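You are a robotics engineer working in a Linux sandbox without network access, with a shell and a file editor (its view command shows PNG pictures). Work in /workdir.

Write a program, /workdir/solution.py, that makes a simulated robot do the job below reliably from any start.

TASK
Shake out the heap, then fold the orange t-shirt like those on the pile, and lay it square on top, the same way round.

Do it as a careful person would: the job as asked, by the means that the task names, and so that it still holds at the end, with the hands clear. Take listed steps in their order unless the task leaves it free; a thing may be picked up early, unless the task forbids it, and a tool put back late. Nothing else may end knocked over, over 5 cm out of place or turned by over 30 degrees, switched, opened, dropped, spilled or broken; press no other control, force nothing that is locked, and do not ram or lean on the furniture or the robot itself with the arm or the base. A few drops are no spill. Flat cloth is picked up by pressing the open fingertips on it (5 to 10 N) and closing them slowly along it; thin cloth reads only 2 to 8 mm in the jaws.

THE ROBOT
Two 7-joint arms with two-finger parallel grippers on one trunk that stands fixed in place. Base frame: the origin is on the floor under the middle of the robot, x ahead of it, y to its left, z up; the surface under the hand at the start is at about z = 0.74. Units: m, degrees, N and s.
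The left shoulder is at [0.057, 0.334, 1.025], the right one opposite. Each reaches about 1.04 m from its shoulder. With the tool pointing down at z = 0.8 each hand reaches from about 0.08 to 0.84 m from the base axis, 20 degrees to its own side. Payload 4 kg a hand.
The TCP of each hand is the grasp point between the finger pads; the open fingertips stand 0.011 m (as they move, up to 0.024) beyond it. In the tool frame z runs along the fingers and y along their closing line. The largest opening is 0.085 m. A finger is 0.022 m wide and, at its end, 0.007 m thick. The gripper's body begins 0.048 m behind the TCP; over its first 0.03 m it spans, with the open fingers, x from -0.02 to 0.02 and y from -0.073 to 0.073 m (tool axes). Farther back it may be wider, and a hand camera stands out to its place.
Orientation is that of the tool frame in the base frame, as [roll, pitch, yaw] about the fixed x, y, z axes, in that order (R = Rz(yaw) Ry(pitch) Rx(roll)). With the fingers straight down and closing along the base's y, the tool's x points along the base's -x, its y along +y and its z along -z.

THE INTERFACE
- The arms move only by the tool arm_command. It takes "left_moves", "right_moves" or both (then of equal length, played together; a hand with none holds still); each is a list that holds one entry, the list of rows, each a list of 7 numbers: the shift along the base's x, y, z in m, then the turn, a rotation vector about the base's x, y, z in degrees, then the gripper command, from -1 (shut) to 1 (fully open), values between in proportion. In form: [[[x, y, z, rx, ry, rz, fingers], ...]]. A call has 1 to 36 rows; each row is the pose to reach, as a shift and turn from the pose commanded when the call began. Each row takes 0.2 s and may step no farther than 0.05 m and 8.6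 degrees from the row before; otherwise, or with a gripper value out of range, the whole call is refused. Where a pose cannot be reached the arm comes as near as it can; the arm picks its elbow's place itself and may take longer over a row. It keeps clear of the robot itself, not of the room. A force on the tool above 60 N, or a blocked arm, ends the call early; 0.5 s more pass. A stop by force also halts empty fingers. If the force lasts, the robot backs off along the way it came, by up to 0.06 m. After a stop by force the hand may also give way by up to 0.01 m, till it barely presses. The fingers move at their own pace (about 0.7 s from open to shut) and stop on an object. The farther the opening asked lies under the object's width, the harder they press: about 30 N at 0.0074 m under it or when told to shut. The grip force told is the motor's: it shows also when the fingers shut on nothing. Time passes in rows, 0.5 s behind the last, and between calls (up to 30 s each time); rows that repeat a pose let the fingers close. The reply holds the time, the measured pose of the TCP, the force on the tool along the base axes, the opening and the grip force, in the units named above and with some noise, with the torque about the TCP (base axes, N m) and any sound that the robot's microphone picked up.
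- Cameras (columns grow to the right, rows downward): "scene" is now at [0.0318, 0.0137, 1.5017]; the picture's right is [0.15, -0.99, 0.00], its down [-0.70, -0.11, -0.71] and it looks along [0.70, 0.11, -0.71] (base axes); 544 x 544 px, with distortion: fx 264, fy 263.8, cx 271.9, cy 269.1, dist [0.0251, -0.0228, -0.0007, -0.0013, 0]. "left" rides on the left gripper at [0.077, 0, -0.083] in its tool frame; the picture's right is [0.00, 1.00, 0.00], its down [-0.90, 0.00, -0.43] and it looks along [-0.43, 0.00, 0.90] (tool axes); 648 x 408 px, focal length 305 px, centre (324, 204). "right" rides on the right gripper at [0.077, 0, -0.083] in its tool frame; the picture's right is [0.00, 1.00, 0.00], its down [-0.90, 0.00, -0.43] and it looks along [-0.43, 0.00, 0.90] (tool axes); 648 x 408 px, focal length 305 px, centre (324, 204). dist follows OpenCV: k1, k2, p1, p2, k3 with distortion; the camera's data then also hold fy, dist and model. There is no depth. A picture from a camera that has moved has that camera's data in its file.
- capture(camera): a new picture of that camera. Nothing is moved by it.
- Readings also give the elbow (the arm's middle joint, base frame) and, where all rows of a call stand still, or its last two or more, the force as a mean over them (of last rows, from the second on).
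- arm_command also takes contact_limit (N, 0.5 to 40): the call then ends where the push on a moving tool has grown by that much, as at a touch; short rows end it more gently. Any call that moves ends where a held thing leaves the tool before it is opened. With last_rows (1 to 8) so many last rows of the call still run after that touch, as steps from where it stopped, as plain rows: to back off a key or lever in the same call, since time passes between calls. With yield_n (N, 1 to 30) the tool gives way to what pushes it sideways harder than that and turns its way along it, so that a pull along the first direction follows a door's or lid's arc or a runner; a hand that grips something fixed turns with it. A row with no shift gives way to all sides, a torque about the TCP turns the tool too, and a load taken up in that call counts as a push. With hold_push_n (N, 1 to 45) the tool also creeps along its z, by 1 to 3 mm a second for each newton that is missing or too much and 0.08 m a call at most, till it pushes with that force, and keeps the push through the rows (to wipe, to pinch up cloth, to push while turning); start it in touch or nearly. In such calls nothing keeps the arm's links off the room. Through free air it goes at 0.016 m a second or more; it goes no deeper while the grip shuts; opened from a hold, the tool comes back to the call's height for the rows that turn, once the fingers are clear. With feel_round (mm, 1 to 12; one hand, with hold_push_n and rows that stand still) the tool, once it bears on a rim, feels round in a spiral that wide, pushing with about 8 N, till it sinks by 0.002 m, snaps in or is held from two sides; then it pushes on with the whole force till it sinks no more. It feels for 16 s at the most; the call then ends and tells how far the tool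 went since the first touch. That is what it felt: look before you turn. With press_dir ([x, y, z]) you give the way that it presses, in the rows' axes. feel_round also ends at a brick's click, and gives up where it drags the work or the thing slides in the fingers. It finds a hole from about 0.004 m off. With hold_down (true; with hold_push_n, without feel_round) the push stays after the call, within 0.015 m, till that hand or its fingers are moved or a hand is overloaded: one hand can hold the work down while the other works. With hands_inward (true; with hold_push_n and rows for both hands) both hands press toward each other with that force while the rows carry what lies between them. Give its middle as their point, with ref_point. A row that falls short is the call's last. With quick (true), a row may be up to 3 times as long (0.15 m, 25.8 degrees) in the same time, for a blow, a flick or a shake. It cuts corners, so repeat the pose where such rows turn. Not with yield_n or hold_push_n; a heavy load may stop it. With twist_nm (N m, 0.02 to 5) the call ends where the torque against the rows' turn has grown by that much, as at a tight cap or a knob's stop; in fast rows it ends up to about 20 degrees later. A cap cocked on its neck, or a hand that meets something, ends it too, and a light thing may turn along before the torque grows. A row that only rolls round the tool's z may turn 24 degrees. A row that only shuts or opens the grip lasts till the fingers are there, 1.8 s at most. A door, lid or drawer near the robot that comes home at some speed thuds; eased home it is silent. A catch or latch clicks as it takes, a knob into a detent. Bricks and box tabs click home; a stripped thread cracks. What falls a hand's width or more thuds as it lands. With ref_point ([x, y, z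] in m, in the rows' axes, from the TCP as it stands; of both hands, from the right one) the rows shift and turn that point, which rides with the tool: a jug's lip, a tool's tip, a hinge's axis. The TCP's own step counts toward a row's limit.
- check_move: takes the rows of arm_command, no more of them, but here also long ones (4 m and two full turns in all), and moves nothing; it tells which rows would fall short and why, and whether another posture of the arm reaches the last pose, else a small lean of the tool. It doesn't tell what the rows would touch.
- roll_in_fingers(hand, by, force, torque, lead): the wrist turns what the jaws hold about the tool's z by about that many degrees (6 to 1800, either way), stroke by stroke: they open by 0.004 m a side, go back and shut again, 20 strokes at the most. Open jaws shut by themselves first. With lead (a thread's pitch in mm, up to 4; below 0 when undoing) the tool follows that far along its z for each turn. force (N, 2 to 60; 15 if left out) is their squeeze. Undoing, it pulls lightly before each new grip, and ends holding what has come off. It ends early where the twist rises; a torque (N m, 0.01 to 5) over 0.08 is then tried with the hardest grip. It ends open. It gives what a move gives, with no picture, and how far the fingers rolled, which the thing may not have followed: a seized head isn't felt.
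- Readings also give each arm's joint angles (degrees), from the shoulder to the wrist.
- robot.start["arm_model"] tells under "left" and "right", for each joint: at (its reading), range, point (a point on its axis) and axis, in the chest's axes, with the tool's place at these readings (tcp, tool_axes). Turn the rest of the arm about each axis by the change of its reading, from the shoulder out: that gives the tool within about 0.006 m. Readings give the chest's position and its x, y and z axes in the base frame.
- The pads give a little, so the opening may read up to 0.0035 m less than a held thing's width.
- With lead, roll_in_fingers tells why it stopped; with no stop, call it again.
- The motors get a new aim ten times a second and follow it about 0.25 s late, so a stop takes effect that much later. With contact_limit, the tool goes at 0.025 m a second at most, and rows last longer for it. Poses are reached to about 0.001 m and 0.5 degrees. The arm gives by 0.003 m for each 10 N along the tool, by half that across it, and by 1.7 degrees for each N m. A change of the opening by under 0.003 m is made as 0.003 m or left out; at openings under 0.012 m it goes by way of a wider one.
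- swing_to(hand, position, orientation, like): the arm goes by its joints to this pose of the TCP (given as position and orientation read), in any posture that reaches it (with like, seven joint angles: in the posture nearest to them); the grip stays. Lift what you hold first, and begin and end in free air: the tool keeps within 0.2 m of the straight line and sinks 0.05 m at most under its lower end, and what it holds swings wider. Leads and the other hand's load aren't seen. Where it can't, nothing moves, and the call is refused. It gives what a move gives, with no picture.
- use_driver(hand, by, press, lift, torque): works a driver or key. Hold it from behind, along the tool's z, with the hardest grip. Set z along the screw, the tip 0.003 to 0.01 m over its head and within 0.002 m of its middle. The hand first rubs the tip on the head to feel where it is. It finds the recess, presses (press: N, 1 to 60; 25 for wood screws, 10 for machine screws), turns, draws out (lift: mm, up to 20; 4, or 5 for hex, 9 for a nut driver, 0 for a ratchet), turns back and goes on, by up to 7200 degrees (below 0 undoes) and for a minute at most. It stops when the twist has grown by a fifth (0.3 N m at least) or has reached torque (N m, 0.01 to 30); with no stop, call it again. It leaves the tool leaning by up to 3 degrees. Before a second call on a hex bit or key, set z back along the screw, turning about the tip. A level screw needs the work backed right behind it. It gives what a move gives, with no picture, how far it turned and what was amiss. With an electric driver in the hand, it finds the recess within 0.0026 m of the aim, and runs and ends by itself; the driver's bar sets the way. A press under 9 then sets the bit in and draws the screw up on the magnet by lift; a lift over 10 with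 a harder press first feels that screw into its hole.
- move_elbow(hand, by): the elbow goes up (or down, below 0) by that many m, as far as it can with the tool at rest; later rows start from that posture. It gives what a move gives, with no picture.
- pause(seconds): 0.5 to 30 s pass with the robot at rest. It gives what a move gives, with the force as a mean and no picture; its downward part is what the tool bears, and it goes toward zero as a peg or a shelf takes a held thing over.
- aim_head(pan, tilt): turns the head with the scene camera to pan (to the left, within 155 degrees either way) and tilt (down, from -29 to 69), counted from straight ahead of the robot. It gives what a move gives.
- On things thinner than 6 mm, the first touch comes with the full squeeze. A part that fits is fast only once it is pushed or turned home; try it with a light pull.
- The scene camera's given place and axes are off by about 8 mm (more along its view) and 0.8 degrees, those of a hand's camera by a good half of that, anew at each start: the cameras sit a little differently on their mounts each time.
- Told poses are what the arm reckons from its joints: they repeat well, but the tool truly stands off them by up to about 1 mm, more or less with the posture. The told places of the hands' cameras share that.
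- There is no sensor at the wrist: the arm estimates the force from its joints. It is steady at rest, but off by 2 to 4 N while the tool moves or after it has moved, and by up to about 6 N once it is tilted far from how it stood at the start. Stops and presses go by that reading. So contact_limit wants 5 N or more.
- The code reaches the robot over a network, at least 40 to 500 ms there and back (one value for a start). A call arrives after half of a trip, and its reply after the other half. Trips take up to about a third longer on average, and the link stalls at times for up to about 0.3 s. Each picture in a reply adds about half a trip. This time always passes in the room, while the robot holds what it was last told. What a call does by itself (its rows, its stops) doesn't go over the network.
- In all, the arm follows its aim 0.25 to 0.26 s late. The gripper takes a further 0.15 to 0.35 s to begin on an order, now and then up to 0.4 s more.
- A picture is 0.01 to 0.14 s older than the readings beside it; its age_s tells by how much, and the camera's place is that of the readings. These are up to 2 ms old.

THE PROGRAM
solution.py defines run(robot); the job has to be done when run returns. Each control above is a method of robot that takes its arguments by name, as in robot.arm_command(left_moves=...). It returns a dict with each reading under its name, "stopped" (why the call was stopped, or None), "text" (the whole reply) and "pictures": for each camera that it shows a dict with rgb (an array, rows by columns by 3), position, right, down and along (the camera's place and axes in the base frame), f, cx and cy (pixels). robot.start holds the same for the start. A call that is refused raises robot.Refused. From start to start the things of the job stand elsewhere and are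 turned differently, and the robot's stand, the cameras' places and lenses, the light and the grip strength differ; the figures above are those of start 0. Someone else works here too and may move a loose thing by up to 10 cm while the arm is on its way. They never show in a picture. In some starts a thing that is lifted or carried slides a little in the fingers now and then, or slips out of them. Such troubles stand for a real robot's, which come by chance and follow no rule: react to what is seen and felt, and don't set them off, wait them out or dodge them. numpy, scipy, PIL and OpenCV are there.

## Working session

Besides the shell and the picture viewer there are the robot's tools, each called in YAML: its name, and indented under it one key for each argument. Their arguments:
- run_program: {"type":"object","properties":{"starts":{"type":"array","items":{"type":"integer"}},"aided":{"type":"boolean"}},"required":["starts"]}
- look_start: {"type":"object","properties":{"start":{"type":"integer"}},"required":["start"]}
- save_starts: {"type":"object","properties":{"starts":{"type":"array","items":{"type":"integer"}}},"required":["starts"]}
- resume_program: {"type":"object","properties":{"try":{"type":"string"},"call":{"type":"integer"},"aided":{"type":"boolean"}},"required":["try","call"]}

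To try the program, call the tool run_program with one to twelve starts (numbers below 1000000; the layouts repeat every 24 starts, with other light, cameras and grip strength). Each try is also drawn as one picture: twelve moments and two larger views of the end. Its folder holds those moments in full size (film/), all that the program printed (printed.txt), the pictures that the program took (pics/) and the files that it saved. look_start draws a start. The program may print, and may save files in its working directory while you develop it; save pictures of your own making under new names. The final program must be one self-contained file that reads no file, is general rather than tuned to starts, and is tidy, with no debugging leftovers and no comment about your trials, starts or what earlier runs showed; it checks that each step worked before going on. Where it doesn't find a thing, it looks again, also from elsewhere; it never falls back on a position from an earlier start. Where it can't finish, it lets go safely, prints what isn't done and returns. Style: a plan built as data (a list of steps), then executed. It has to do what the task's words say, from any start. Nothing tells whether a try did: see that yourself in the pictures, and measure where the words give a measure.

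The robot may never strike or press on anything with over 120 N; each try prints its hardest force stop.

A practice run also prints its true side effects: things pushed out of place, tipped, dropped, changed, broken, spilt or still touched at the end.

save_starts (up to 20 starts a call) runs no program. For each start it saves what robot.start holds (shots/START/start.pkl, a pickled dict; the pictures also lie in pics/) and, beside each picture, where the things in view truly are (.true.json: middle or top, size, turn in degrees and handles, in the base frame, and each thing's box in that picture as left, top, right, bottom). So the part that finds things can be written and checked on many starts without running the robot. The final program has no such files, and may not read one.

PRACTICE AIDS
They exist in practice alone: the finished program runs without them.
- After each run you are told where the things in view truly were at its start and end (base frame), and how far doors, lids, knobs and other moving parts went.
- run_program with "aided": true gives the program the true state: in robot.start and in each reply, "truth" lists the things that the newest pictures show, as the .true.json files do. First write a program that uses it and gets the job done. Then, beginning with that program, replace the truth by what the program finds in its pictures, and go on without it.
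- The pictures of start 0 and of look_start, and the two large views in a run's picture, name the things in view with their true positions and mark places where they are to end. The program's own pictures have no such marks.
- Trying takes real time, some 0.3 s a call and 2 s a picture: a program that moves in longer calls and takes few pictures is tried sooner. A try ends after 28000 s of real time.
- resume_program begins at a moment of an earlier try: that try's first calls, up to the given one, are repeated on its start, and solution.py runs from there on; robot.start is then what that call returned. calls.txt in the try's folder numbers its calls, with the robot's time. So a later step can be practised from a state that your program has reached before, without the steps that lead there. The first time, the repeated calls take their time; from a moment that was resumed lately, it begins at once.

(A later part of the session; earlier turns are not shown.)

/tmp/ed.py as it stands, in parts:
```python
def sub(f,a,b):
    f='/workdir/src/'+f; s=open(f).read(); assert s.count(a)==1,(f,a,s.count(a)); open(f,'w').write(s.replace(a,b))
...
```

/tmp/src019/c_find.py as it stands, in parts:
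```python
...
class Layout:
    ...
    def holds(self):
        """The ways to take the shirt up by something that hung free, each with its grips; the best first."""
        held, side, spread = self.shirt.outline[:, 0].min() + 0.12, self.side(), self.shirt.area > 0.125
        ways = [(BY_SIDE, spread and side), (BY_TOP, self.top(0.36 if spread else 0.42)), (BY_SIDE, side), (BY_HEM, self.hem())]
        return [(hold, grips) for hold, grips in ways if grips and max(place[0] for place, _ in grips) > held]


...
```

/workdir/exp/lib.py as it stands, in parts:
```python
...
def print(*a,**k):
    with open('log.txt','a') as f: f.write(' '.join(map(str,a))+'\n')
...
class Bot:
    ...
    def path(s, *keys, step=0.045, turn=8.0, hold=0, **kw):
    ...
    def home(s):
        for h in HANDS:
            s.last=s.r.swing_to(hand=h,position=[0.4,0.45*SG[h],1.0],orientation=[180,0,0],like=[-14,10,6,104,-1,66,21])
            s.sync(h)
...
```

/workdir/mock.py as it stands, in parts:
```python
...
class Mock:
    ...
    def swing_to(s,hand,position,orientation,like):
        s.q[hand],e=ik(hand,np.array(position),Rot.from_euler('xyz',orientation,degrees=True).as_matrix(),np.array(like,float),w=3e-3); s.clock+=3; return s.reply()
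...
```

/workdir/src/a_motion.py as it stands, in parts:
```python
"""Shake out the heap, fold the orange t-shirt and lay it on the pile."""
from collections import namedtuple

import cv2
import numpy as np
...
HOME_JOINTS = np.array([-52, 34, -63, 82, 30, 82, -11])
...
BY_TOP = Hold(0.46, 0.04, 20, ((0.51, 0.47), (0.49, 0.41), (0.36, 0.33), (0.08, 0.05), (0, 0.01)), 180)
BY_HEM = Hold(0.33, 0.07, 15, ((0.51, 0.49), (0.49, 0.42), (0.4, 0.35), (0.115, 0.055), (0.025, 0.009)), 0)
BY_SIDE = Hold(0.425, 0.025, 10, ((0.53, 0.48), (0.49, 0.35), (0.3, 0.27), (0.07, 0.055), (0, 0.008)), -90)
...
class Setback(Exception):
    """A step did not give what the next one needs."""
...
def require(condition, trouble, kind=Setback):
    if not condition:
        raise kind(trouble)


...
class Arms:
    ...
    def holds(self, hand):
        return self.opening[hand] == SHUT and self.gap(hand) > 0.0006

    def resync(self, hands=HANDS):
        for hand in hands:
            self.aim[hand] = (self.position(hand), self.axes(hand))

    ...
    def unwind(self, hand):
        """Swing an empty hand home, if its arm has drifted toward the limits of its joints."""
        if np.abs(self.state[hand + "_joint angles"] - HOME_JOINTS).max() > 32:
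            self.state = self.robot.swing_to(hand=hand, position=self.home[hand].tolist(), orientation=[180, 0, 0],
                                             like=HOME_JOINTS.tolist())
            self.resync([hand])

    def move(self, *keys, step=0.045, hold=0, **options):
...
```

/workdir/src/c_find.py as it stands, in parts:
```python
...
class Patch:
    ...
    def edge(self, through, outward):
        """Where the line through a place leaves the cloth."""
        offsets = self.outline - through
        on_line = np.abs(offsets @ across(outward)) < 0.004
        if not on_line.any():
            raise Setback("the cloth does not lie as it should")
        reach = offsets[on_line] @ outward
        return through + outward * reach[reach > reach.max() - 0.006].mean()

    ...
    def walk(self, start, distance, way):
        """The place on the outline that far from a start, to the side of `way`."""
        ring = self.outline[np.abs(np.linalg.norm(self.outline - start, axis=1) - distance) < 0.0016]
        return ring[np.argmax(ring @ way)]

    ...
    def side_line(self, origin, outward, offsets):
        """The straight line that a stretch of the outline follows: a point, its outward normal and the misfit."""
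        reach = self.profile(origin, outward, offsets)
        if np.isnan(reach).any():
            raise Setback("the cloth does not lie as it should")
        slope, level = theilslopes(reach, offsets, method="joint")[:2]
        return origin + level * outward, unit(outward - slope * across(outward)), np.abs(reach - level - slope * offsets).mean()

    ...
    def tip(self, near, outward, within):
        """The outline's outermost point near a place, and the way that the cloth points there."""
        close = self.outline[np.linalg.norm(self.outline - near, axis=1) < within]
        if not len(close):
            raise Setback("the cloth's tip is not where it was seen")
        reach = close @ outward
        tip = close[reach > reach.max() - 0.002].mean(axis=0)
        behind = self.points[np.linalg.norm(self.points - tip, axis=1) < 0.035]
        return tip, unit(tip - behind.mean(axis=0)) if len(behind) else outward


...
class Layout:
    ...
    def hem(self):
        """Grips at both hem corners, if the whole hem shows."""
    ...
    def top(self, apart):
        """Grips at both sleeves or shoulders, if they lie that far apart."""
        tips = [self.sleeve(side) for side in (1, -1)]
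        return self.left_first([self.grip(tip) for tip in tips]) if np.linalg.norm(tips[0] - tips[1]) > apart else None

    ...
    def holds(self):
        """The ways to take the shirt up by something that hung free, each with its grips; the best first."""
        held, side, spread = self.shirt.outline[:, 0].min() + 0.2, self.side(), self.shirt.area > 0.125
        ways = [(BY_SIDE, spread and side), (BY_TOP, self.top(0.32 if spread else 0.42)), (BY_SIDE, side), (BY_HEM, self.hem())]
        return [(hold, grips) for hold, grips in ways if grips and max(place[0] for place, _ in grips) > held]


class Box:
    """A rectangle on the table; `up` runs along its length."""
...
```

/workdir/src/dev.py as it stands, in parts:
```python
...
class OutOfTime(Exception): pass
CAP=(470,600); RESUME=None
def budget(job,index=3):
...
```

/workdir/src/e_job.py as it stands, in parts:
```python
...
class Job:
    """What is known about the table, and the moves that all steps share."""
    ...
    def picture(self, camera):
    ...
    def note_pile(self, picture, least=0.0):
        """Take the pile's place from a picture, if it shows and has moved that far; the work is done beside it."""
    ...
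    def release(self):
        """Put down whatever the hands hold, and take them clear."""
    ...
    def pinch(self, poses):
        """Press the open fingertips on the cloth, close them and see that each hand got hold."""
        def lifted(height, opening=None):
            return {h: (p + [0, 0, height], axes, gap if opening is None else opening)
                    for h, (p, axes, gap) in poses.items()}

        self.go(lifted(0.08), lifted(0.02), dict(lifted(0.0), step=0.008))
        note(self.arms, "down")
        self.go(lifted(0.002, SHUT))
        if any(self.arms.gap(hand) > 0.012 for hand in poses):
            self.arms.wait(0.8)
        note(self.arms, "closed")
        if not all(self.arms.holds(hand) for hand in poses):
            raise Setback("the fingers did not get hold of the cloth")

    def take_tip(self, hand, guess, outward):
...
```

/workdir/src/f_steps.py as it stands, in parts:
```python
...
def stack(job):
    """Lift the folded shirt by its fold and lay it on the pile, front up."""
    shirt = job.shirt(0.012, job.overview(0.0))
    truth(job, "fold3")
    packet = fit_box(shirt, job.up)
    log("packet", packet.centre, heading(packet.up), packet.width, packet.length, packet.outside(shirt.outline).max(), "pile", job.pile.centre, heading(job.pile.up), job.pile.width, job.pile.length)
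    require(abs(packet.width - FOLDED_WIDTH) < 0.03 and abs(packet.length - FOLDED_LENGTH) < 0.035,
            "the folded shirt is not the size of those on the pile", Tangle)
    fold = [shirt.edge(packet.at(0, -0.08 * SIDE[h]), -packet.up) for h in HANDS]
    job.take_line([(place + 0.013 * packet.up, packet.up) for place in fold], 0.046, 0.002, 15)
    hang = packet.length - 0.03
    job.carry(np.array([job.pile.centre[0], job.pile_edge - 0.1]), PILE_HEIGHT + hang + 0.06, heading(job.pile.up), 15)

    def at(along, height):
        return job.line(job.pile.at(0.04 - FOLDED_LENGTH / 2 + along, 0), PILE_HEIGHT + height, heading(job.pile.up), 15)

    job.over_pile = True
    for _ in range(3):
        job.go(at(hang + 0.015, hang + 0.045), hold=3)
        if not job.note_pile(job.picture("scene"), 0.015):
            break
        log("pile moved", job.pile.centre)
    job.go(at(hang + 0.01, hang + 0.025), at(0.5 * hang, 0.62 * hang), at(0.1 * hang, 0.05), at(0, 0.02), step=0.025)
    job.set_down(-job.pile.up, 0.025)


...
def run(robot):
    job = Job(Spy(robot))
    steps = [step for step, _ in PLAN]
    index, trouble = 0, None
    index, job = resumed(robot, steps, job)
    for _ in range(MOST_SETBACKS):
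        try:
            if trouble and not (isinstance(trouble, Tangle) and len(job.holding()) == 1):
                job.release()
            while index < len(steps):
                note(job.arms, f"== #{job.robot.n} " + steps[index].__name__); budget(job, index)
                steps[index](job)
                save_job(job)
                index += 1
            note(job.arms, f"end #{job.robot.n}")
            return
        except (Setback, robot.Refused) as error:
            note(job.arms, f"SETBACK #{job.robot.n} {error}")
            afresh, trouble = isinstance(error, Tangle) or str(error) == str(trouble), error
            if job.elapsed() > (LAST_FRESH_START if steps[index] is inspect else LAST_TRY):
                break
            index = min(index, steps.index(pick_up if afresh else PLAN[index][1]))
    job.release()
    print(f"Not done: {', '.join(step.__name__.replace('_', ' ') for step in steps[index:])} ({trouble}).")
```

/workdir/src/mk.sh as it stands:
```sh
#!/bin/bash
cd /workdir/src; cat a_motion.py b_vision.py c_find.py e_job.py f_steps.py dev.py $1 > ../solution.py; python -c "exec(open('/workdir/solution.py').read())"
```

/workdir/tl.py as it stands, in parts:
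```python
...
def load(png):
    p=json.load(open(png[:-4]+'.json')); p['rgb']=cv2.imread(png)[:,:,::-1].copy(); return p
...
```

View /workdir/view/a.png

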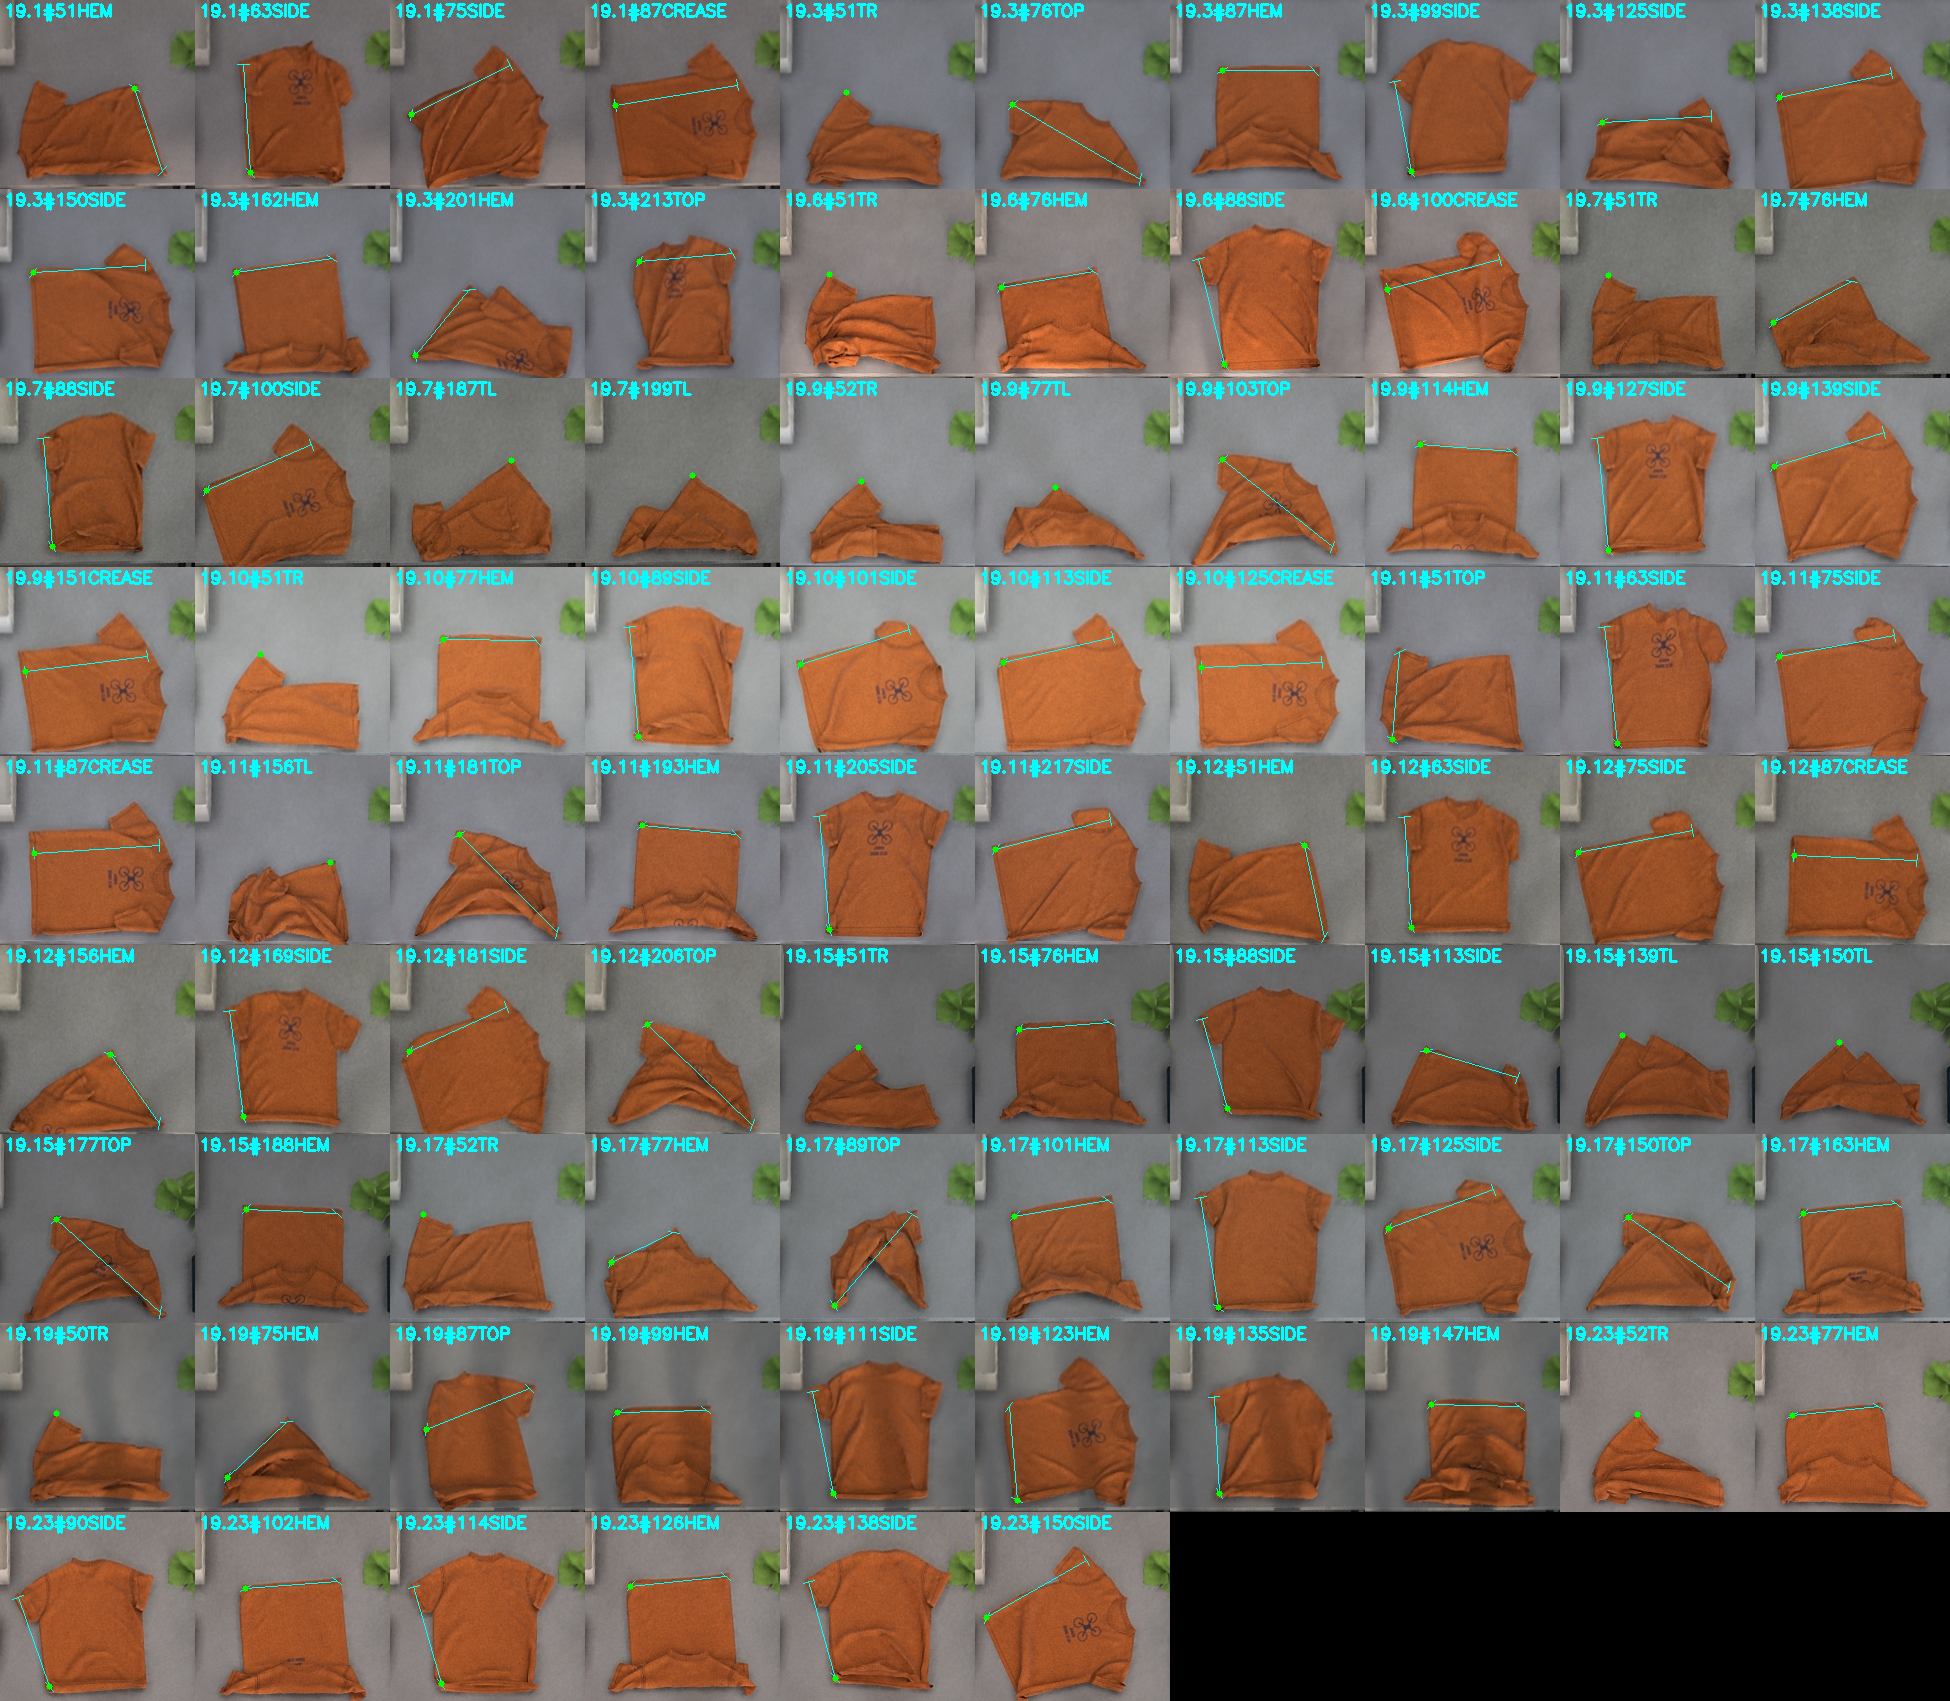

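```bash
cd /workdir; cat > /tmp/e21.py <<'EOF'
exec(open('/tmp/ed.py').read())
sub('c_find.py','''        ways = [(BY_SIDE, spread and side), (BY_TOP, self.top(0.32 if spread else 0.42)), (BY_SIDE, side), (BY_HEM, self.hem())]
''','''        ways = [(BY_SIDE, spread and side), (BY_TOP, self.top(0.36 if spread else 0.42)), (BY_SIDE, side),
                (BY_HEM, self.hem()), (BY_TOP, spread and self.top(0.32))]
''')
sub('c_find.py','''        return ring[np.argmax(ring @ way)]''','''        require(len(ring), "the cloth does not lie as it should")
        return ring[np.argmax(ring @ way)]''')
sub('c_find.py','''        if not on_line.any():
            raise Setback("the cloth does not lie as it should")
''','''        require(on_line.any(), "the cloth does not lie as it should")
''')
sub('c_find.py','''        if np.isnan(reach).any():
            raise Setback("the cloth does not lie as it should")
''','''        require(not np.isnan(reach).any(), "the cloth does not lie as it should")
''')
sub('c_find.py','''        if not len(close):
            raise Setback("the cloth's tip is not where it was seen")
''','''        require(len(close), "the cloth's tip is not where it was seen")
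''')
sub('e_job.py','''        if not all(self.arms.holds(hand) for hand in poses):
            raise Setback("the fingers did not get hold of the cloth")
''','''        require(all(self.arms.holds(hand) for hand in poses), "the fingers did not get hold of the cloth")
''')
sub('a_motion.py','from collections import namedtuple\n','from collections import namedtuple\nfrom contextlib import suppress\n')
sub('a_motion.py','''            self.state = self.robot.swing_to(hand=hand, position=self.home[hand].tolist(), orientation=[180, 0, 0],
                                             like=HOME_JOINTS.tolist())
            self.resync([hand])
''','''            with suppress(self.robot.Refused):
                self.state = self.robot.swing_to(hand=hand, position=self.home[hand].tolist(),
                                                 orientation=[180, 0, 0], like=HOME_JOINTS.tolist())
                self.resync([hand])
''')
sub('f_steps.py','''    job.release()
    print(''','''    with suppress(Setback, robot.Refused):
        job.release()
    print(''')
sub('f_steps.py','''        if not job.note_pile(job.picture("scene"), 0.015):
            break
''','''        if not job.note_pile(job.picture("scene"), 0.015):
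            break
''')
sub('dev.py','CAP=(470,600)','CAP=(520,660)')
EOF
python /tmp/e21.py && src/mk.sh t2.py && sed -n '/^def open_out/,/^def fold_first/p;/^def stack/,/^def inspect/p;/^def survey/,/^def take_from/p' src/f_steps.py; cat /tmp/v11.py | head -50
```

```text
def survey(job):
    """Find the pile and the table's edge, and learn how the cameras sit."""
    for hand in HANDS:
        job.arms.unwind(hand)
    for pan, tilt in ((0, 52), (25, 52), (-25, 52), (0, 38), (0, 65)):
        job.robot.aim_head(pan=pan, tilt=tilt)
        pile = find_pile(job.picture("scene"))
        if pile is not None:
            break
    require(pile is not None, "the pile is not in view")
    job.robot.aim_head(pan=heading([0.6, pile.centre[1] - 0.35]), tilt=52)
    job.mounts = {}
    pictures = [job.picture("scene")]
    for hand in HANDS:
        side = SIDE[hand]
        target = above([max(pile.centre[0] + 0.05, 0.58), pile.centre[1] - 0.2 + 0.06 * side], 0.02)
        for yaw, lean, distance in ((60 * side, 25, 0.42), (0, 0, 0.36), (0, 30, 0.46), (-70 * side, 30, 0.42)):
            job.go({hand: view_pose(hand, target, distance, yaw, lean)}, hold=1)
            pictures.append(job.picture(hand))
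        job.park([hand])
    job.mounts, matches = fit_mounts(pictures)
    picture = job.picture("scene")
    require(matches >= 100 and job.note_pile(picture), "the cameras' pictures do not agree")
    job.others = other_cloth(picture)
    job.front = find_front_edge(picture, job.pile)
    job.near = max(job.front + 0.055, 0.27)
    log("pile", job.pile.centre, heading(job.pile.up), job.pile.width, job.pile.length, "front", job.front, matches)


def take_from_pile(job):
def open_out(job):
    """Lift the shirt by the best edge that shows and lay it out again, until it lies flat on its back."""
    while True:
        layout = Layout(job.shirt(0.005, job.overview()), job.up)
        truth(job, "laid")
        log("layout", heading(layout.up), layout.shirt.area, layout.chest)
        job.crease = layout.crease()
        if job.can_take(job.crease):
            return
        require(job.elapsed() < LAST_TRY, "the shirt did not come to lie flat")
        budget(job)
        for hold, grips in layout.holds():
            if job.can_take(grips) and job.lays[-5:] != [hold] * 5:
                log("tips", hold.collar, grips, np.linalg.norm(grips[0][0] - grips[1][0]))
                job.lift_and_lay(hold, grips)
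                break
        else:
            note(job.arms, "== #0 retrail")
            pick_up(job)
            shake_out(job)


def fold_first_side(job):
def stack(job):
    """Lift the folded shirt by its fold and lay it on the pile, front up."""
    shirt = job.shirt(0.012, job.overview(0.0))
    truth(job, "fold3")
    packet = fit_box(shirt, job.up)
    log("packet", packet.centre, heading(packet.up), packet.width, packet.length, packet.outside(shirt.outline).max(), "pile", job.pile.centre, heading(job.pile.up), job.pile.width, job.pile.length)
    require(abs(packet.width - FOLDED_WIDTH) < 0.03 and abs(packet.length - FOLDED_LENGTH) < 0.035,
            "the folded shirt is not the size of those on the pile", Tangle)
    fold = [shirt.edge(packet.at(0, -0.08 * SIDE[h]), -packet.up) for h in HANDS]
    job.take_line([(place + 0.013 * packet.up, packet.up) for place in fold], 0.046, 0.002, 15)
    hang = packet.length - 0.03
    job.carry(np.array([job.pile.centre[0], job.pile_edge - 0.1]), PILE_HEIGHT + hang + 0.06, heading(job.pile.up), 15)

    def at(along, height):
        return job.line(job.pile.at(0.04 - FOLDED_LENGTH / 2 + along, 0), PILE_HEIGHT + height, heading(job.pile.up), 15)

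    job.over_pile = True
    for _ in range(3):
        job.go(at(hang + 0.015, hang + 0.045), hold=3)
        if not job.note_pile(job.picture("scene"), 0.015):
            break
        log("pile moved", job.pile.centre)
    job.go(at(hang + 0.01, hang + 0.025), at(0.5 * hang, 0.62 * hang), at(0.1 * hang, 0.05), at(0, 0.02), step=0.025)
    job.set_down(-job.pile.up, 0.025)


def inspect(job):
exec(open('/workdir/mrun.py').read().split('def sim')[0])
for s in (0,2,5,8,16,21):
    _,f,px,py,yaw=pickle.load(open('/workdir/layouts.pkl','rb'))[s]
    r=Mock(); job=Job(r); job.picture=lambda c:dict(S['pictures']['scene'],camera='scene'); job.others=[]
    note_pile(job,Box([px,py],direction(yaw),0.205,0.235)); job.front=f; n=job.near=max(f+0.055,0.27); m=job.middle=job.pile_edge-0.325
    for h in HANDS: job.arms.unwind(h)
    job.arms.home['right'][1]=min(m-.32,-.45); r.reset(); P=lambda x,y:np.array([n+x,m+y]); d=direction
    take_from_pile(job); r.report(f'{s} pile'); job.release(); r.reset()
    for name,hold,g in (('sideH',BY_SIDE,[(P(0.03,.15),d(45)),(P(0.43,.2),d(97))]),('crease',BY_CREASE,[(P(.27,.21),d(0)),(P(.29,-.23),d(0))])):
        try: job.lift_and_lay(hold,g); r.report(f'{s} {name}')
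        except Setback as e: print(s,name,'SETBACK',e); job.release(); r.reset()
```

```bash
cd /workdir; cat > /tmp/p1.py <<'EOF'
import sys,time,types; sys.path.insert(0,'/workdir')
import ld
from ld import *
exec(open('/workdir/src/e_job.py').read(),ld.__dict__)
D=sum([pickle.load(open(f,'rb')) for f in sys.argv[1].split(',')],[]); sh=[]; t0=time.time()
for d in D:
    job=ld.Job.__new__(ld.Job); b=d['J']['pile']; old=job.pile=Box(b['centre'],b['up'],b['width'],b['length']); job.arms=types.SimpleNamespace(home={'right':np.zeros(3)})
    ok=job.note_pile(d['p'],0.0); s=np.linalg.norm(job.pile.centre-old.centre) if ok else -1; sh.append(s)
    if s<0 or s>0.006: print(d['n'],round(s,4))
print(len(sh),np.percentile(sh,[50,90,100]),(time.time()-t0)/len(D))
EOF
python /tmp/p1.py /tmp/D17.pkl,/tmp/D18.pkl,/tmp/D19.pkl
```

```text
019.7#187 0.0312
019.7#199 0.031
206 [0.00010674 0.00023311 0.03115421] 0.03525055959386733
```

run_program:
  starts: [24,26,28,29,32,37,38,40,42,44,45,46]
  aided: true

```text
start 24: the program ran to its end; ended at 525 s after 210 calls; force stops 0; side effects: none; picture: runs/020_start24/film.png
truly, at the start (base frame, m): orange t-shirt middle [0.6, 0.022, 0.772], its own corners (two of the hem, then the upper outer ends) [[0.638, -0.027, 0.742], [0.6, 0.039, 0.741], [0.622, 0.132, 0.747], [0.67, 0.05, 0.753]], the middle of its top edge [0.625, 0.141, 0.744], 19% lying open; folded orange t-shirt middle [0.508, 0.322, 0.771], turned -79.0 degrees; folded orange t-shirt middle [0.519, 0.335, 0.75], turned -81.0 degrees; white basket middle [0.82, 0.32, 0.77], turned -90.0 degrees
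truly, at the end (base frame, m): orange t-shirt middle [0.425, -0.093, 0.747], its own corners (two of the hem, then the upper outer ends) [[0.62, 0.104, 0.75], [0.636, -0.194, 0.742], [0.31, -0.37, 0.747], [0.35, 0.108, 0.746]], the middle of its top edge [0.425, -0.128, 0.742], 69% lying open; folded orange t-shirt middle [0.508, 0.322, 0.771], turned -79.0 degrees; folded orange t-shirt middle [0.519, 0.335, 0.75], turned -81.0 degrees; blue case middle [0.445, -0.615, 0.755], turned -90.0 degrees; green towel middle [0.726, -0.498, 0.758], its own corners [[0.631, -0.483, 0.741], [0.65, -0.561, 0.741], [0.821, -0.481, 0.741], [0.707, -0.357, 0.744]], 31% lying open; spare battery middle [0.6, -0.671, 0.769], turned -78.0 degrees; smoke stopper middle [0.685, -0.667, 0.763], turned -86.0 degrees; propeller tool middle [0.6, -0.743, 0.765], turned -102.0 degrees; action camera middle [0.685, -0.737, 0.761], turned -94.0 degrees; white basket middle [0.82, 0.32, 0.77], turned -90.0 degrees
truly, parts that move: light switch rocker turns from -7 (shut) to 7 (open) degrees: 7 at the start, 7 to 7 on the way, 7 at the end

start 26: the program ran to its end; ended at 321 s after 129 calls; force stops 0; side effects: none; picture: runs/020_start26/film.png
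truly, at the start (base frame, m): orange t-shirt middle [0.573, -0.111, 0.772], its own corners (two of the hem, then the upper outer ends) [[0.595, -0.168, 0.742], [0.579, -0.094, 0.741], [0.628, -0.012, 0.747], [0.649, -0.105, 0.753]], the middle of its top edge [0.633, -0.005, 0.744], 19% lying open; folded orange t-shirt middle [0.465, 0.232, 0.771], turned -101.0 degrees; folded orange t-shirt middle [0.474, 0.228, 0.75], turned -104.0 degrees; green towel middle [0.676, -0.598, 0.758], its own corners [[0.582, -0.583, 0.741], [0.601, -0.661, 0.741], [0.772, -0.58, 0.741], [0.658, -0.457, 0.744]], 31% lying open
truly, at the end (base frame, m): orange t-shirt middle [0.454, 0.232, 0.794], its own corners (two of the hem, then the upper outer ends) [[0.565, 0.264, 0.789], [0.531, 0.13, 0.785], [0.506, 0.241, 0.787], [0.493, 0.203, 0.798]], the middle of its top edge [0.576, 0.197, 0.783], 30% lying open; green towel middle [0.676, -0.598, 0.758], its own corners [[0.582, -0.583, 0.741], [0.601, -0.661, 0.741], [0.772, -0.58, 0.741], [0.658, -0.457, 0.744]], 31% lying open; folded orange t-shirt middle [0.465, 0.232, 0.771], turned -101.0 degrees; spare battery middle [0.55, -0.771, 0.769], turned -78.0 degrees; blue case middle [0.395, -0.715, 0.755], turned -90.0 degrees; smoke stopper middle [0.635, -0.767, 0.763], turned -86.0 degrees; propeller tool middle [0.55, -0.843, 0.765], turned -102.0 degrees; action camera middle [0.635, -0.837, 0.761], turned -94.0 degrees; white basket middle [0.77, 0.22, 0.77], turned -90.0 degrees
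truly, parts that move: light switch rocker turns from -7 (shut) to 7 (open) degrees: 7 at the start, 7 to 7 on the way, 7 at the end

start 28: the program ran to its end; ended at 522 s after 209 calls; force stops 0; side effects: none; picture: runs/020_start28/film.png
truly, at the start (base frame, m): orange t-shirt middle [0.485, -0.121, 0.772], its own corners (two of the hem, then the upper outer ends) [[0.509, -0.177, 0.742], [0.49, -0.104, 0.741], [0.535, -0.02, 0.747], [0.56, -0.112, 0.753]], the middle of its top edge [0.54, -0.012, 0.744], 19% lying open; folded orange t-shirt middle [0.433, 0.251, 0.771], turned -87.0 degrees; folded orange t-shirt middle [0.443, 0.257, 0.75], turned -90.0 degrees; white basket middle [0.72, 0.22, 0.77], turned -90.0 degrees
truly, at the end (base frame, m): orange t-shirt middle [0.412, 0.246, 0.794], its own corners (two of the hem, then the upper outer ends) [[0.526, 0.314, 0.79], [0.523, 0.181, 0.787], [0.445, 0.273, 0.793], [0.453, 0.215, 0.803]], the middle of its top edge [0.533, 0.258, 0.784], 28% lying open; green towel middle [0.626, -0.598, 0.758], its own corners [[0.531, -0.583, 0.741], [0.55, -0.661, 0.741], [0.721, -0.581, 0.741], [0.607, -0.457, 0.744]], 31% lying open; folded orange t-shirt middle [0.433, 0.251, 0.771], turned -87.0 degrees; folded orange t-shirt middle [0.443, 0.257, 0.75], turned -90.0 degrees; spare battery middle [0.5, -0.771, 0.769], turned -78.0 degrees; smoke stopper middle [0.585, -0.767, 0.763], turned -86.0 degrees; blue case middle [0.345, -0.715, 0.755], turned -90.0 degrees; white basket middle [0.722, 0.241, 0.77], turned -90.0 degrees; propeller tool middle [0.5, -0.843, 0.765], turned -102.0 degrees; action camera middle [0.585, -0.837, 0.761], turned -94.0 degrees
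truly, parts that move: light switch rocker turns from -7 (shut) to 7 (open) degrees: 7 at the start, 7 to 7 on the way, 7 at the end; door lever turns from 0 (shut) to 40 (open) degrees: -0 at the start, -0 to -0 on the way, -0 at the end

start 29: the program ran to its end; ended at 538 s after 228 calls; force stops 0; side effects: none; picture: runs/020_start29/film.png
truly, at the start (base frame, m): orange t-shirt middle [0.417, 0.017, 0.772], its own corners (two of the hem, then the upper outer ends) [[0.47, -0.015, 0.742], [0.411, 0.033, 0.741], [0.398, 0.127, 0.747], [0.472, 0.068, 0.753]], the middle of its top edge [0.397, 0.137, 0.744], 18% lying open; folded orange t-shirt middle [0.413, 0.347, 0.771], turned -90.0 degrees; folded orange t-shirt middle [0.422, 0.35, 0.75], turned -92.0 degrees; white basket middle [0.72, 0.32, 0.77], turned -90.0 degrees; green towel middle [0.626, -0.498, 0.758], its own corners [[0.532, -0.483, 0.741], [0.551, -0.561, 0.741], [0.722, -0.48, 0.741], [0.608, -0.357, 0.744]], 31% lying open
truly, at the end (base frame, m): orange t-shirt middle [0.385, -0.095, 0.748], its own corners (two of the hem, then the upper outer ends) [[0.622, 0.042, 0.745], [0.577, -0.281, 0.75], [0.239, -0.313, 0.749], [0.266, 0.164, 0.758]], the middle of its top edge [0.387, -0.084, 0.748], 68% lying open; folded orange t-shirt middle [0.413, 0.347, 0.771], turned -90.0 degrees; green towel middle [0.626, -0.498, 0.758], its own corners [[0.532, -0.483, 0.741], [0.551, -0.561, 0.741], [0.722, -0.48, 0.741], [0.608, -0.357, 0.744]], 31% lying open; folded orange t-shirt middle [0.422, 0.35, 0.75], turned -92.0 degrees; spare battery middle [0.5, -0.671, 0.769], turned -78.0 degrees; smoke stopper middle [0.585, -0.667, 0.763], turned -86.0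 degrees; white basket middle [0.72, 0.32, 0.77], turned -90.0 degrees; blue case middle [0.345, -0.615, 0.755], turned -90.0 degrees; propeller tool middle [0.5, -0.743, 0.765], turned -102.0 degrees; action camera middle [0.585, -0.737, 0.761], turned -94.0 degrees; light switch rocker middle [0.885, 0.35, 1.193], turned to 7.0 degrees (shut -7.0, open 7.0)
truly, parts that move: light switch rocker turns from -7 (shut) to 7 (open) degrees: 7 at the start, 7 to 7 on the way, 7 at the end

start 32: the program ran to its end; ended at 305 s after 127 calls; force stops 0; side effects: none; picture: runs/020_start32/film.png
truly, at the start (base frame, m): orange t-shirt middle [0.513, 0.077, 0.772], its own corners (two of the hem, then the upper outer ends) [[0.539, 0.021, 0.742], [0.518, 0.094, 0.741], [0.561, 0.179, 0.747], [0.588, 0.088, 0.753]], the middle of its top edge [0.565, 0.187, 0.744], 19% lying open; folded orange t-shirt middle [0.523, 0.379, 0.771], turned -76.0 degrees; folded orange t-shirt middle [0.534, 0.392, 0.75], turned -78.0 degrees; green towel middle [0.726, -0.448, 0.758], its own corners [[0.631, -0.433, 0.741], [0.65, -0.511, 0.741], [0.821, -0.431, 0.741], [0.707, -0.307, 0.744]], 31% lying open
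truly, at the end (base frame, m): orange t-shirt middle [0.511, 0.368, 0.793], its own corners (two of the hem, then the upper outer ends) [[0.603, 0.446, 0.792], [0.621, 0.321, 0.788], [0.548, 0.401, 0.787], [0.573, 0.344, 0.795]], the middle of its top edge [0.637, 0.389, 0.783], 29% lying open; blue case middle [0.445, -0.565, 0.755], turned -90.0 degrees; spare battery middle [0.6, -0.621, 0.769], turned -78.0 degrees; green towel middle [0.726, -0.448, 0.758], its own corners [[0.631, -0.433, 0.741], [0.65, -0.511, 0.741], [0.821, -0.431, 0.741], [0.707, -0.307, 0.744]], 31% lying open; smoke stopper middle [0.685, -0.617, 0.763], turned -86.0 degrees; propeller tool middle [0.6, -0.693, 0.765], turned -102.0 degrees; action camera middle [0.685, -0.687, 0.761], turned -94.0 degrees; white basket middle [0.82, 0.37, 0.77], turned -90.0 degrees
truly, parts that move: light switch rocker turns from -7 (shut) to 7 (open) degrees: 7 at the start, 7 to 7 on the way, 7 at the end

start 37: the program ran to its end; ended at 454 s after 165 calls; force stops 0; side effects: none; picture: runs/020_start37/film.png
truly, at the start (base frame, m): orange t-shirt middle [0.571, -0.15, 0.772], its own corners (two of the hem, then the upper outer ends) [[0.617, -0.191, 0.742], [0.569, -0.132, 0.741], [0.575, -0.037, 0.747], [0.635, -0.11, 0.753]], the middle of its top edge [0.576, -0.028, 0.744], 19% lying open; folded orange t-shirt middle [0.514, 0.192, 0.771], turned -96.0 degrees; folded orange t-shirt middle [0.523, 0.19, 0.75], turned -99.0 degrees; white basket middle [0.87, 0.17, 0.77], turned -90.0 degrees
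truly, at the end (base frame, m): orange t-shirt middle [0.501, 0.2, 0.795], its own corners (two of the hem, then the upper outer ends) [[0.583, 0.251, 0.789], [0.576, 0.123, 0.79], [0.542, 0.215, 0.786], [0.558, 0.187, 0.806]], the middle of its top edge [0.628, 0.175, 0.783], 30% lying open; folded orange t-shirt middle [0.514, 0.192, 0.771], turned -96.0 degrees; blue case middle [0.495, -0.765, 0.755], turned -90.0 degrees; green towel middle [0.776, -0.648, 0.758], its own corners [[0.682, -0.633, 0.741], [0.701, -0.711, 0.741], [0.872, -0.63, 0.741], [0.758, -0.507, 0.744]], 31% lying open; spare battery middle [0.65, -0.821, 0.769], turned -78.0 degrees; smoke stopper middle [0.735, -0.817, 0.763], turned -86.0 degrees
truly, parts that move: light switch rocker turns from -7 (shut) to 7 (open) degrees: 7 at the start, 7 to 7 on the way, 7 at the end

start 38: the program ran to its end; ended at 465 s after 165 calls; force stops 0; side effects: none; picture: runs/020_start38/film.png
truly, at the start (base frame, m): orange t-shirt middle [0.596, -0.09, 0.772], its own corners (two of the hem, then the upper outer ends) [[0.634, -0.139, 0.742], [0.597, -0.073, 0.741], [0.621, 0.019, 0.747], [0.667, -0.064, 0.753]], the middle of its top edge [0.624, 0.028, 0.744], 19% lying open; folded orange t-shirt middle [0.48, 0.217, 0.771], turned -89.0 degrees; folded orange t-shirt middle [0.489, 0.222, 0.75], turned -91.0 degrees
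truly, at the end (base frame, m): orange t-shirt middle [0.467, 0.215, 0.795], its own corners (two of the hem, then the upper outer ends) [[0.567, 0.263, 0.783], [0.543, 0.134, 0.786], [0.493, 0.249, 0.795], [0.519, 0.194, 0.804]], the middle of its top edge [0.599, 0.195, 0.782], 28% lying open; folded orange t-shirt middle [0.48, 0.217, 0.771], turned -89.0 degrees; green towel middle [0.726, -0.598, 0.758], its own corners [[0.632, -0.583, 0.741], [0.651, -0.661, 0.741], [0.822, -0.58, 0.741], [0.708, -0.457, 0.744]], 31% lying open; folded orange t-shirt middle [0.489, 0.222, 0.75], turned -91.0 degrees; blue case middle [0.445, -0.715, 0.755], turned -90.0 degrees; spare battery middle [0.6, -0.771, 0.769], turned -78.0 degrees; smoke stopper middle [0.685, -0.767, 0.763], turned -86.0 degrees; propeller tool middle [0.6, -0.843, 0.765], turned -102.0 degrees; action camera middle [0.685, -0.837, 0.761], turned -94.0 degrees
truly, parts that move: light switch rocker turns from -7 (shut) to 7 (open) degrees: 7 at the start, 7 to 7 on the way, 7 at the end

start 40: the program ran to its end; ended at 524 s after 200 calls; force stops 0; side effects: none; picture: runs/020_start40/film.png
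truly, at the start (base frame, m): orange t-shirt middle [0.546, -0.152, 0.772], its own corners (two of the hem, then the upper outer ends) [[0.578, -0.204, 0.742], [0.549, -0.135, 0.741], [0.581, -0.045, 0.747], [0.619, -0.132, 0.753]], the middle of its top edge [0.585, -0.036, 0.744], 19% lying open; folded orange t-shirt middle [0.48, 0.157, 0.771], turned -86.0 degrees; folded orange t-shirt middle [0.491, 0.164, 0.75], turned -89.0 degrees; white basket middle [0.77, 0.17, 0.77], turned -90.0 degrees
truly, at the end (base frame, m): orange t-shirt middle [0.446, -0.298, 0.744], its own corners (two of the hem, then the upper outer ends) [[0.27, -0.062, 0.748], [0.556, -0.046, 0.742], [0.701, -0.38, 0.741], [0.372, -0.445, 0.749]], the middle of its top edge [0.461, -0.511, 0.742], 88% lying open; green towel middle [0.675, -0.648, 0.758], its own corners [[0.581, -0.633, 0.741], [0.601, -0.711, 0.741], [0.772, -0.63, 0.741], [0.639, -0.519, 0.743]], 31% lying open; spare battery middle [0.55, -0.821, 0.769], turned -78.0 degrees; blue case middle [0.395, -0.765, 0.755], turned -90.0 degrees; smoke stopper middle [0.635, -0.817, 0.763], turned -86.0 degrees; folded orange t-shirt middle [0.48, 0.157, 0.771], turned -86.0 degrees; folded orange t-shirt middle [0.491, 0.164, 0.75], turned -89.0 degrees; propeller tool middle [0.55, -0.893, 0.765], turned -102.0 degrees; action camera middle [0.635, -0.887, 0.761], turned -94.0 degrees
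truly, parts that move: light switch rocker turns from -7 (shut) to 7 (open) degrees: 7 at the start, 7 to 7 on the way, 7 at the end

start 42: the program ran to its end; ended at 479 s after 177 calls; force stops 0; side effects: none; picture: runs/020_start42/film.png
truly, at the start (base frame, m): orange t-shirt middle [0.51, 0.0, 0.772], its own corners (two of the hem, then the upper outer ends) [[0.555, -0.042, 0.742], [0.509, 0.018, 0.741], [0.517, 0.112, 0.747], [0.576, 0.038, 0.753]], the middle of its top edge [0.518, 0.122, 0.744], 19% lying open; folded orange t-shirt middle [0.461, 0.267, 0.771], turned -94.0 degrees; folded orange t-shirt middle [0.47, 0.267, 0.75], turned -96.0 degrees; white basket middle [0.77, 0.27, 0.77], turned -90.0 degrees
truly, at the end (base frame, m): orange t-shirt middle [0.449, 0.253, 0.794], its own corners (two of the hem, then the upper outer ends) [[0.549, 0.276, 0.795], [0.52, 0.192, 0.792], [0.503, 0.272, 0.789], [0.502, 0.213, 0.799]], the middle of its top edge [0.583, 0.231, 0.775], 30% lying open; folded orange t-shirt middle [0.461, 0.268, 0.771], turned -94.0 degrees; green towel middle [0.676, -0.548, 0.758], its own corners [[0.581, -0.533, 0.741], [0.601, -0.611, 0.741], [0.772, -0.53, 0.741], [0.658, -0.407, 0.744]], 31% lying open; folded orange t-shirt middle [0.47, 0.267, 0.75], turned -96.0 degrees; spare battery middle [0.55, -0.721, 0.769], turned -78.0 degrees; blue case middle [0.395, -0.665, 0.755], turned -90.0 degrees; smoke stopper middle [0.635, -0.717, 0.763], turned -86.0 degrees; propeller tool middle [0.55, -0.793, 0.765], turned -102.0 degrees; action camera middle [0.635, -0.787, 0.761], turned -94.0 degrees; white basket middle [0.77, 0.27, 0.77], turned -90.0 degrees
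truly, parts that move: light switch rocker turns from -7 (shut) to 7 (open) degrees: 7 at the start, 7 to 7 on the way, 7 at the end

start 44: the program ran to its end; ended at 545 s after 214 calls; force stops 0; side effects: none; picture: runs/020_start44/film.png
truly, at the start (base frame, m): orange t-shirt middle [0.619, -0.069, 0.772], its own corners (two of the hem, then the upper outer ends) [[0.666, -0.11, 0.742], [0.616, -0.052, 0.741], [0.62, 0.043, 0.747], [0.682, -0.028, 0.753]], the middle of its top edge [0.62, 0.052, 0.744], 19% lying open; folded orange t-shirt middle [0.493, 0.257, 0.771], turned -87.0 degrees; folded orange t-shirt middle [0.503, 0.263, 0.75], turned -90.0 degrees
truly, at the end (base frame, m): orange t-shirt middle [0.481, 0.254, 0.796], its own corners (two of the hem, then the upper outer ends) [[0.573, 0.328, 0.795], [0.559, 0.184, 0.788], [0.523, 0.275, 0.792], [0.537, 0.228, 0.811]], the middle of its top edge [0.607, 0.243, 0.783], 30% lying open; blue case middle [0.445, -0.665, 0.755], turned -90.0 degrees; green towel middle [0.726, -0.548, 0.758], its own corners [[0.631, -0.533, 0.741], [0.65, -0.611, 0.741], [0.821, -0.531, 0.741], [0.707, -0.407, 0.744]], 31% lying open; spare battery middle [0.6, -0.721, 0.769], turned -78.0 degrees; smoke stopper middle [0.685, -0.717, 0.763], turned -86.0 degrees; propeller tool middle [0.6, -0.793, 0.765], turned -102.0 degrees; action camera middle [0.685, -0.787, 0.761], turned -94.0 degrees
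truly, parts that move: light switch rocker turns from -7 (shut) to 7 (open) degrees: 7 at the start, 7 to 7 on the way, 7 at the end

start 45: the program ran to its end; ended at 421 s after 165 calls; force stops 0; side effects: none; picture: runs/020_start45/film.png
truly, at the start (base frame, m): orange t-shirt middle [0.614, -0.018, 0.772], its own corners (two of the hem, then the upper outer ends) [[0.662, -0.056, 0.742], [0.61, -0.001, 0.741], [0.609, 0.095, 0.747], [0.675, 0.026, 0.753]], the middle of its top edge [0.609, 0.104, 0.744], 19% lying open; folded orange t-shirt middle [0.566, 0.328, 0.771], turned -84.0 degrees; folded orange t-shirt middle [0.578, 0.338, 0.75], turned -86.0 degrees
truly, at the end (base frame, m): orange t-shirt middle [0.551, 0.323, 0.794], its own corners (two of the hem, then the upper outer ends) [[0.655, 0.387, 0.791], [0.665, 0.289, 0.787], [0.577, 0.342, 0.793], [0.616, 0.301, 0.801]], the middle of its top edge [0.67, 0.312, 0.785], 28% lying open; folded orange t-shirt middle [0.566, 0.328, 0.771], turned -84.0 degrees; folded orange t-shirt middle [0.578, 0.338, 0.75], turned -86.0 degrees; blue case middle [0.495, -0.615, 0.755], turned -90.0 degrees; spare battery middle [0.65, -0.671, 0.769], turned -78.0 degrees; green towel middle [0.776, -0.498, 0.758], its own corners [[0.682, -0.483, 0.741], [0.701, -0.561, 0.741], [0.872, -0.48, 0.741], [0.758, -0.357, 0.744]], 31% lying open; smoke stopper middle [0.735, -0.667, 0.763], turned -86.0 degrees; propeller tool middle [0.65, -0.743, 0.765], turned -102.0 degrees
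truly, parts that move: light switch rocker turns from -7 (shut) to 7 (open) degrees: 7 at the start, 7 to 7 on the way, 7 at the end

start 46: the program ran to its end; ended at 357 s after 127 calls; force stops 0; side effects: none; picture: runs/020_start46/film.png
truly, at the start (base frame, m): orange t-shirt middle [0.613, -0.07, 0.772], its own corners (two of the hem, then the upper outer ends) [[0.667, -0.1, 0.742], [0.607, -0.054, 0.741], [0.591, 0.04, 0.747], [0.667, -0.017, 0.753]], the middle of its top edge [0.589, 0.049, 0.744], 19% lying open; folded orange t-shirt middle [0.546, 0.26, 0.771], turned -93.0 degrees; folded orange t-shirt middle [0.555, 0.261, 0.75], turned -96.0 degrees; white basket middle [0.87, 0.27, 0.77], turned -90.0 degrees
truly, at the end (base frame, m): orange t-shirt middle [0.529, 0.26, 0.794], its own corners (two of the hem, then the upper outer ends) [[0.623, 0.319, 0.785], [0.637, 0.176, 0.799], [0.556, 0.285, 0.793], [0.586, 0.234, 0.802]], the middle of its top edge [0.652, 0.23, 0.783], 29% lying open; folded orange t-shirt middle [0.546, 0.26, 0.771], turned -93.0 degrees; folded orange t-shirt middle [0.555, 0.261, 0.75], turned -96.0 degrees; blue case middle [0.495, -0.665, 0.755], turned -90.0 degrees; spare battery middle [0.65, -0.721, 0.769], turned -78.0 degrees; green towel middle [0.776, -0.548, 0.758], its own corners [[0.681, -0.533, 0.741], [0.7, -0.611, 0.741], [0.871, -0.531, 0.741], [0.757, -0.407, 0.744]], 31% lying open; smoke stopper middle [0.735, -0.717, 0.763], turned -86.0 degrees; propeller tool middle [0.65, -0.793, 0.765], turned -102.0 degrees
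truly, parts that move: light switch rocker turns from -7 (shut) to 7 (open) degrees: 7 at the start, 7 to 7 on the way, 7 at the end
```

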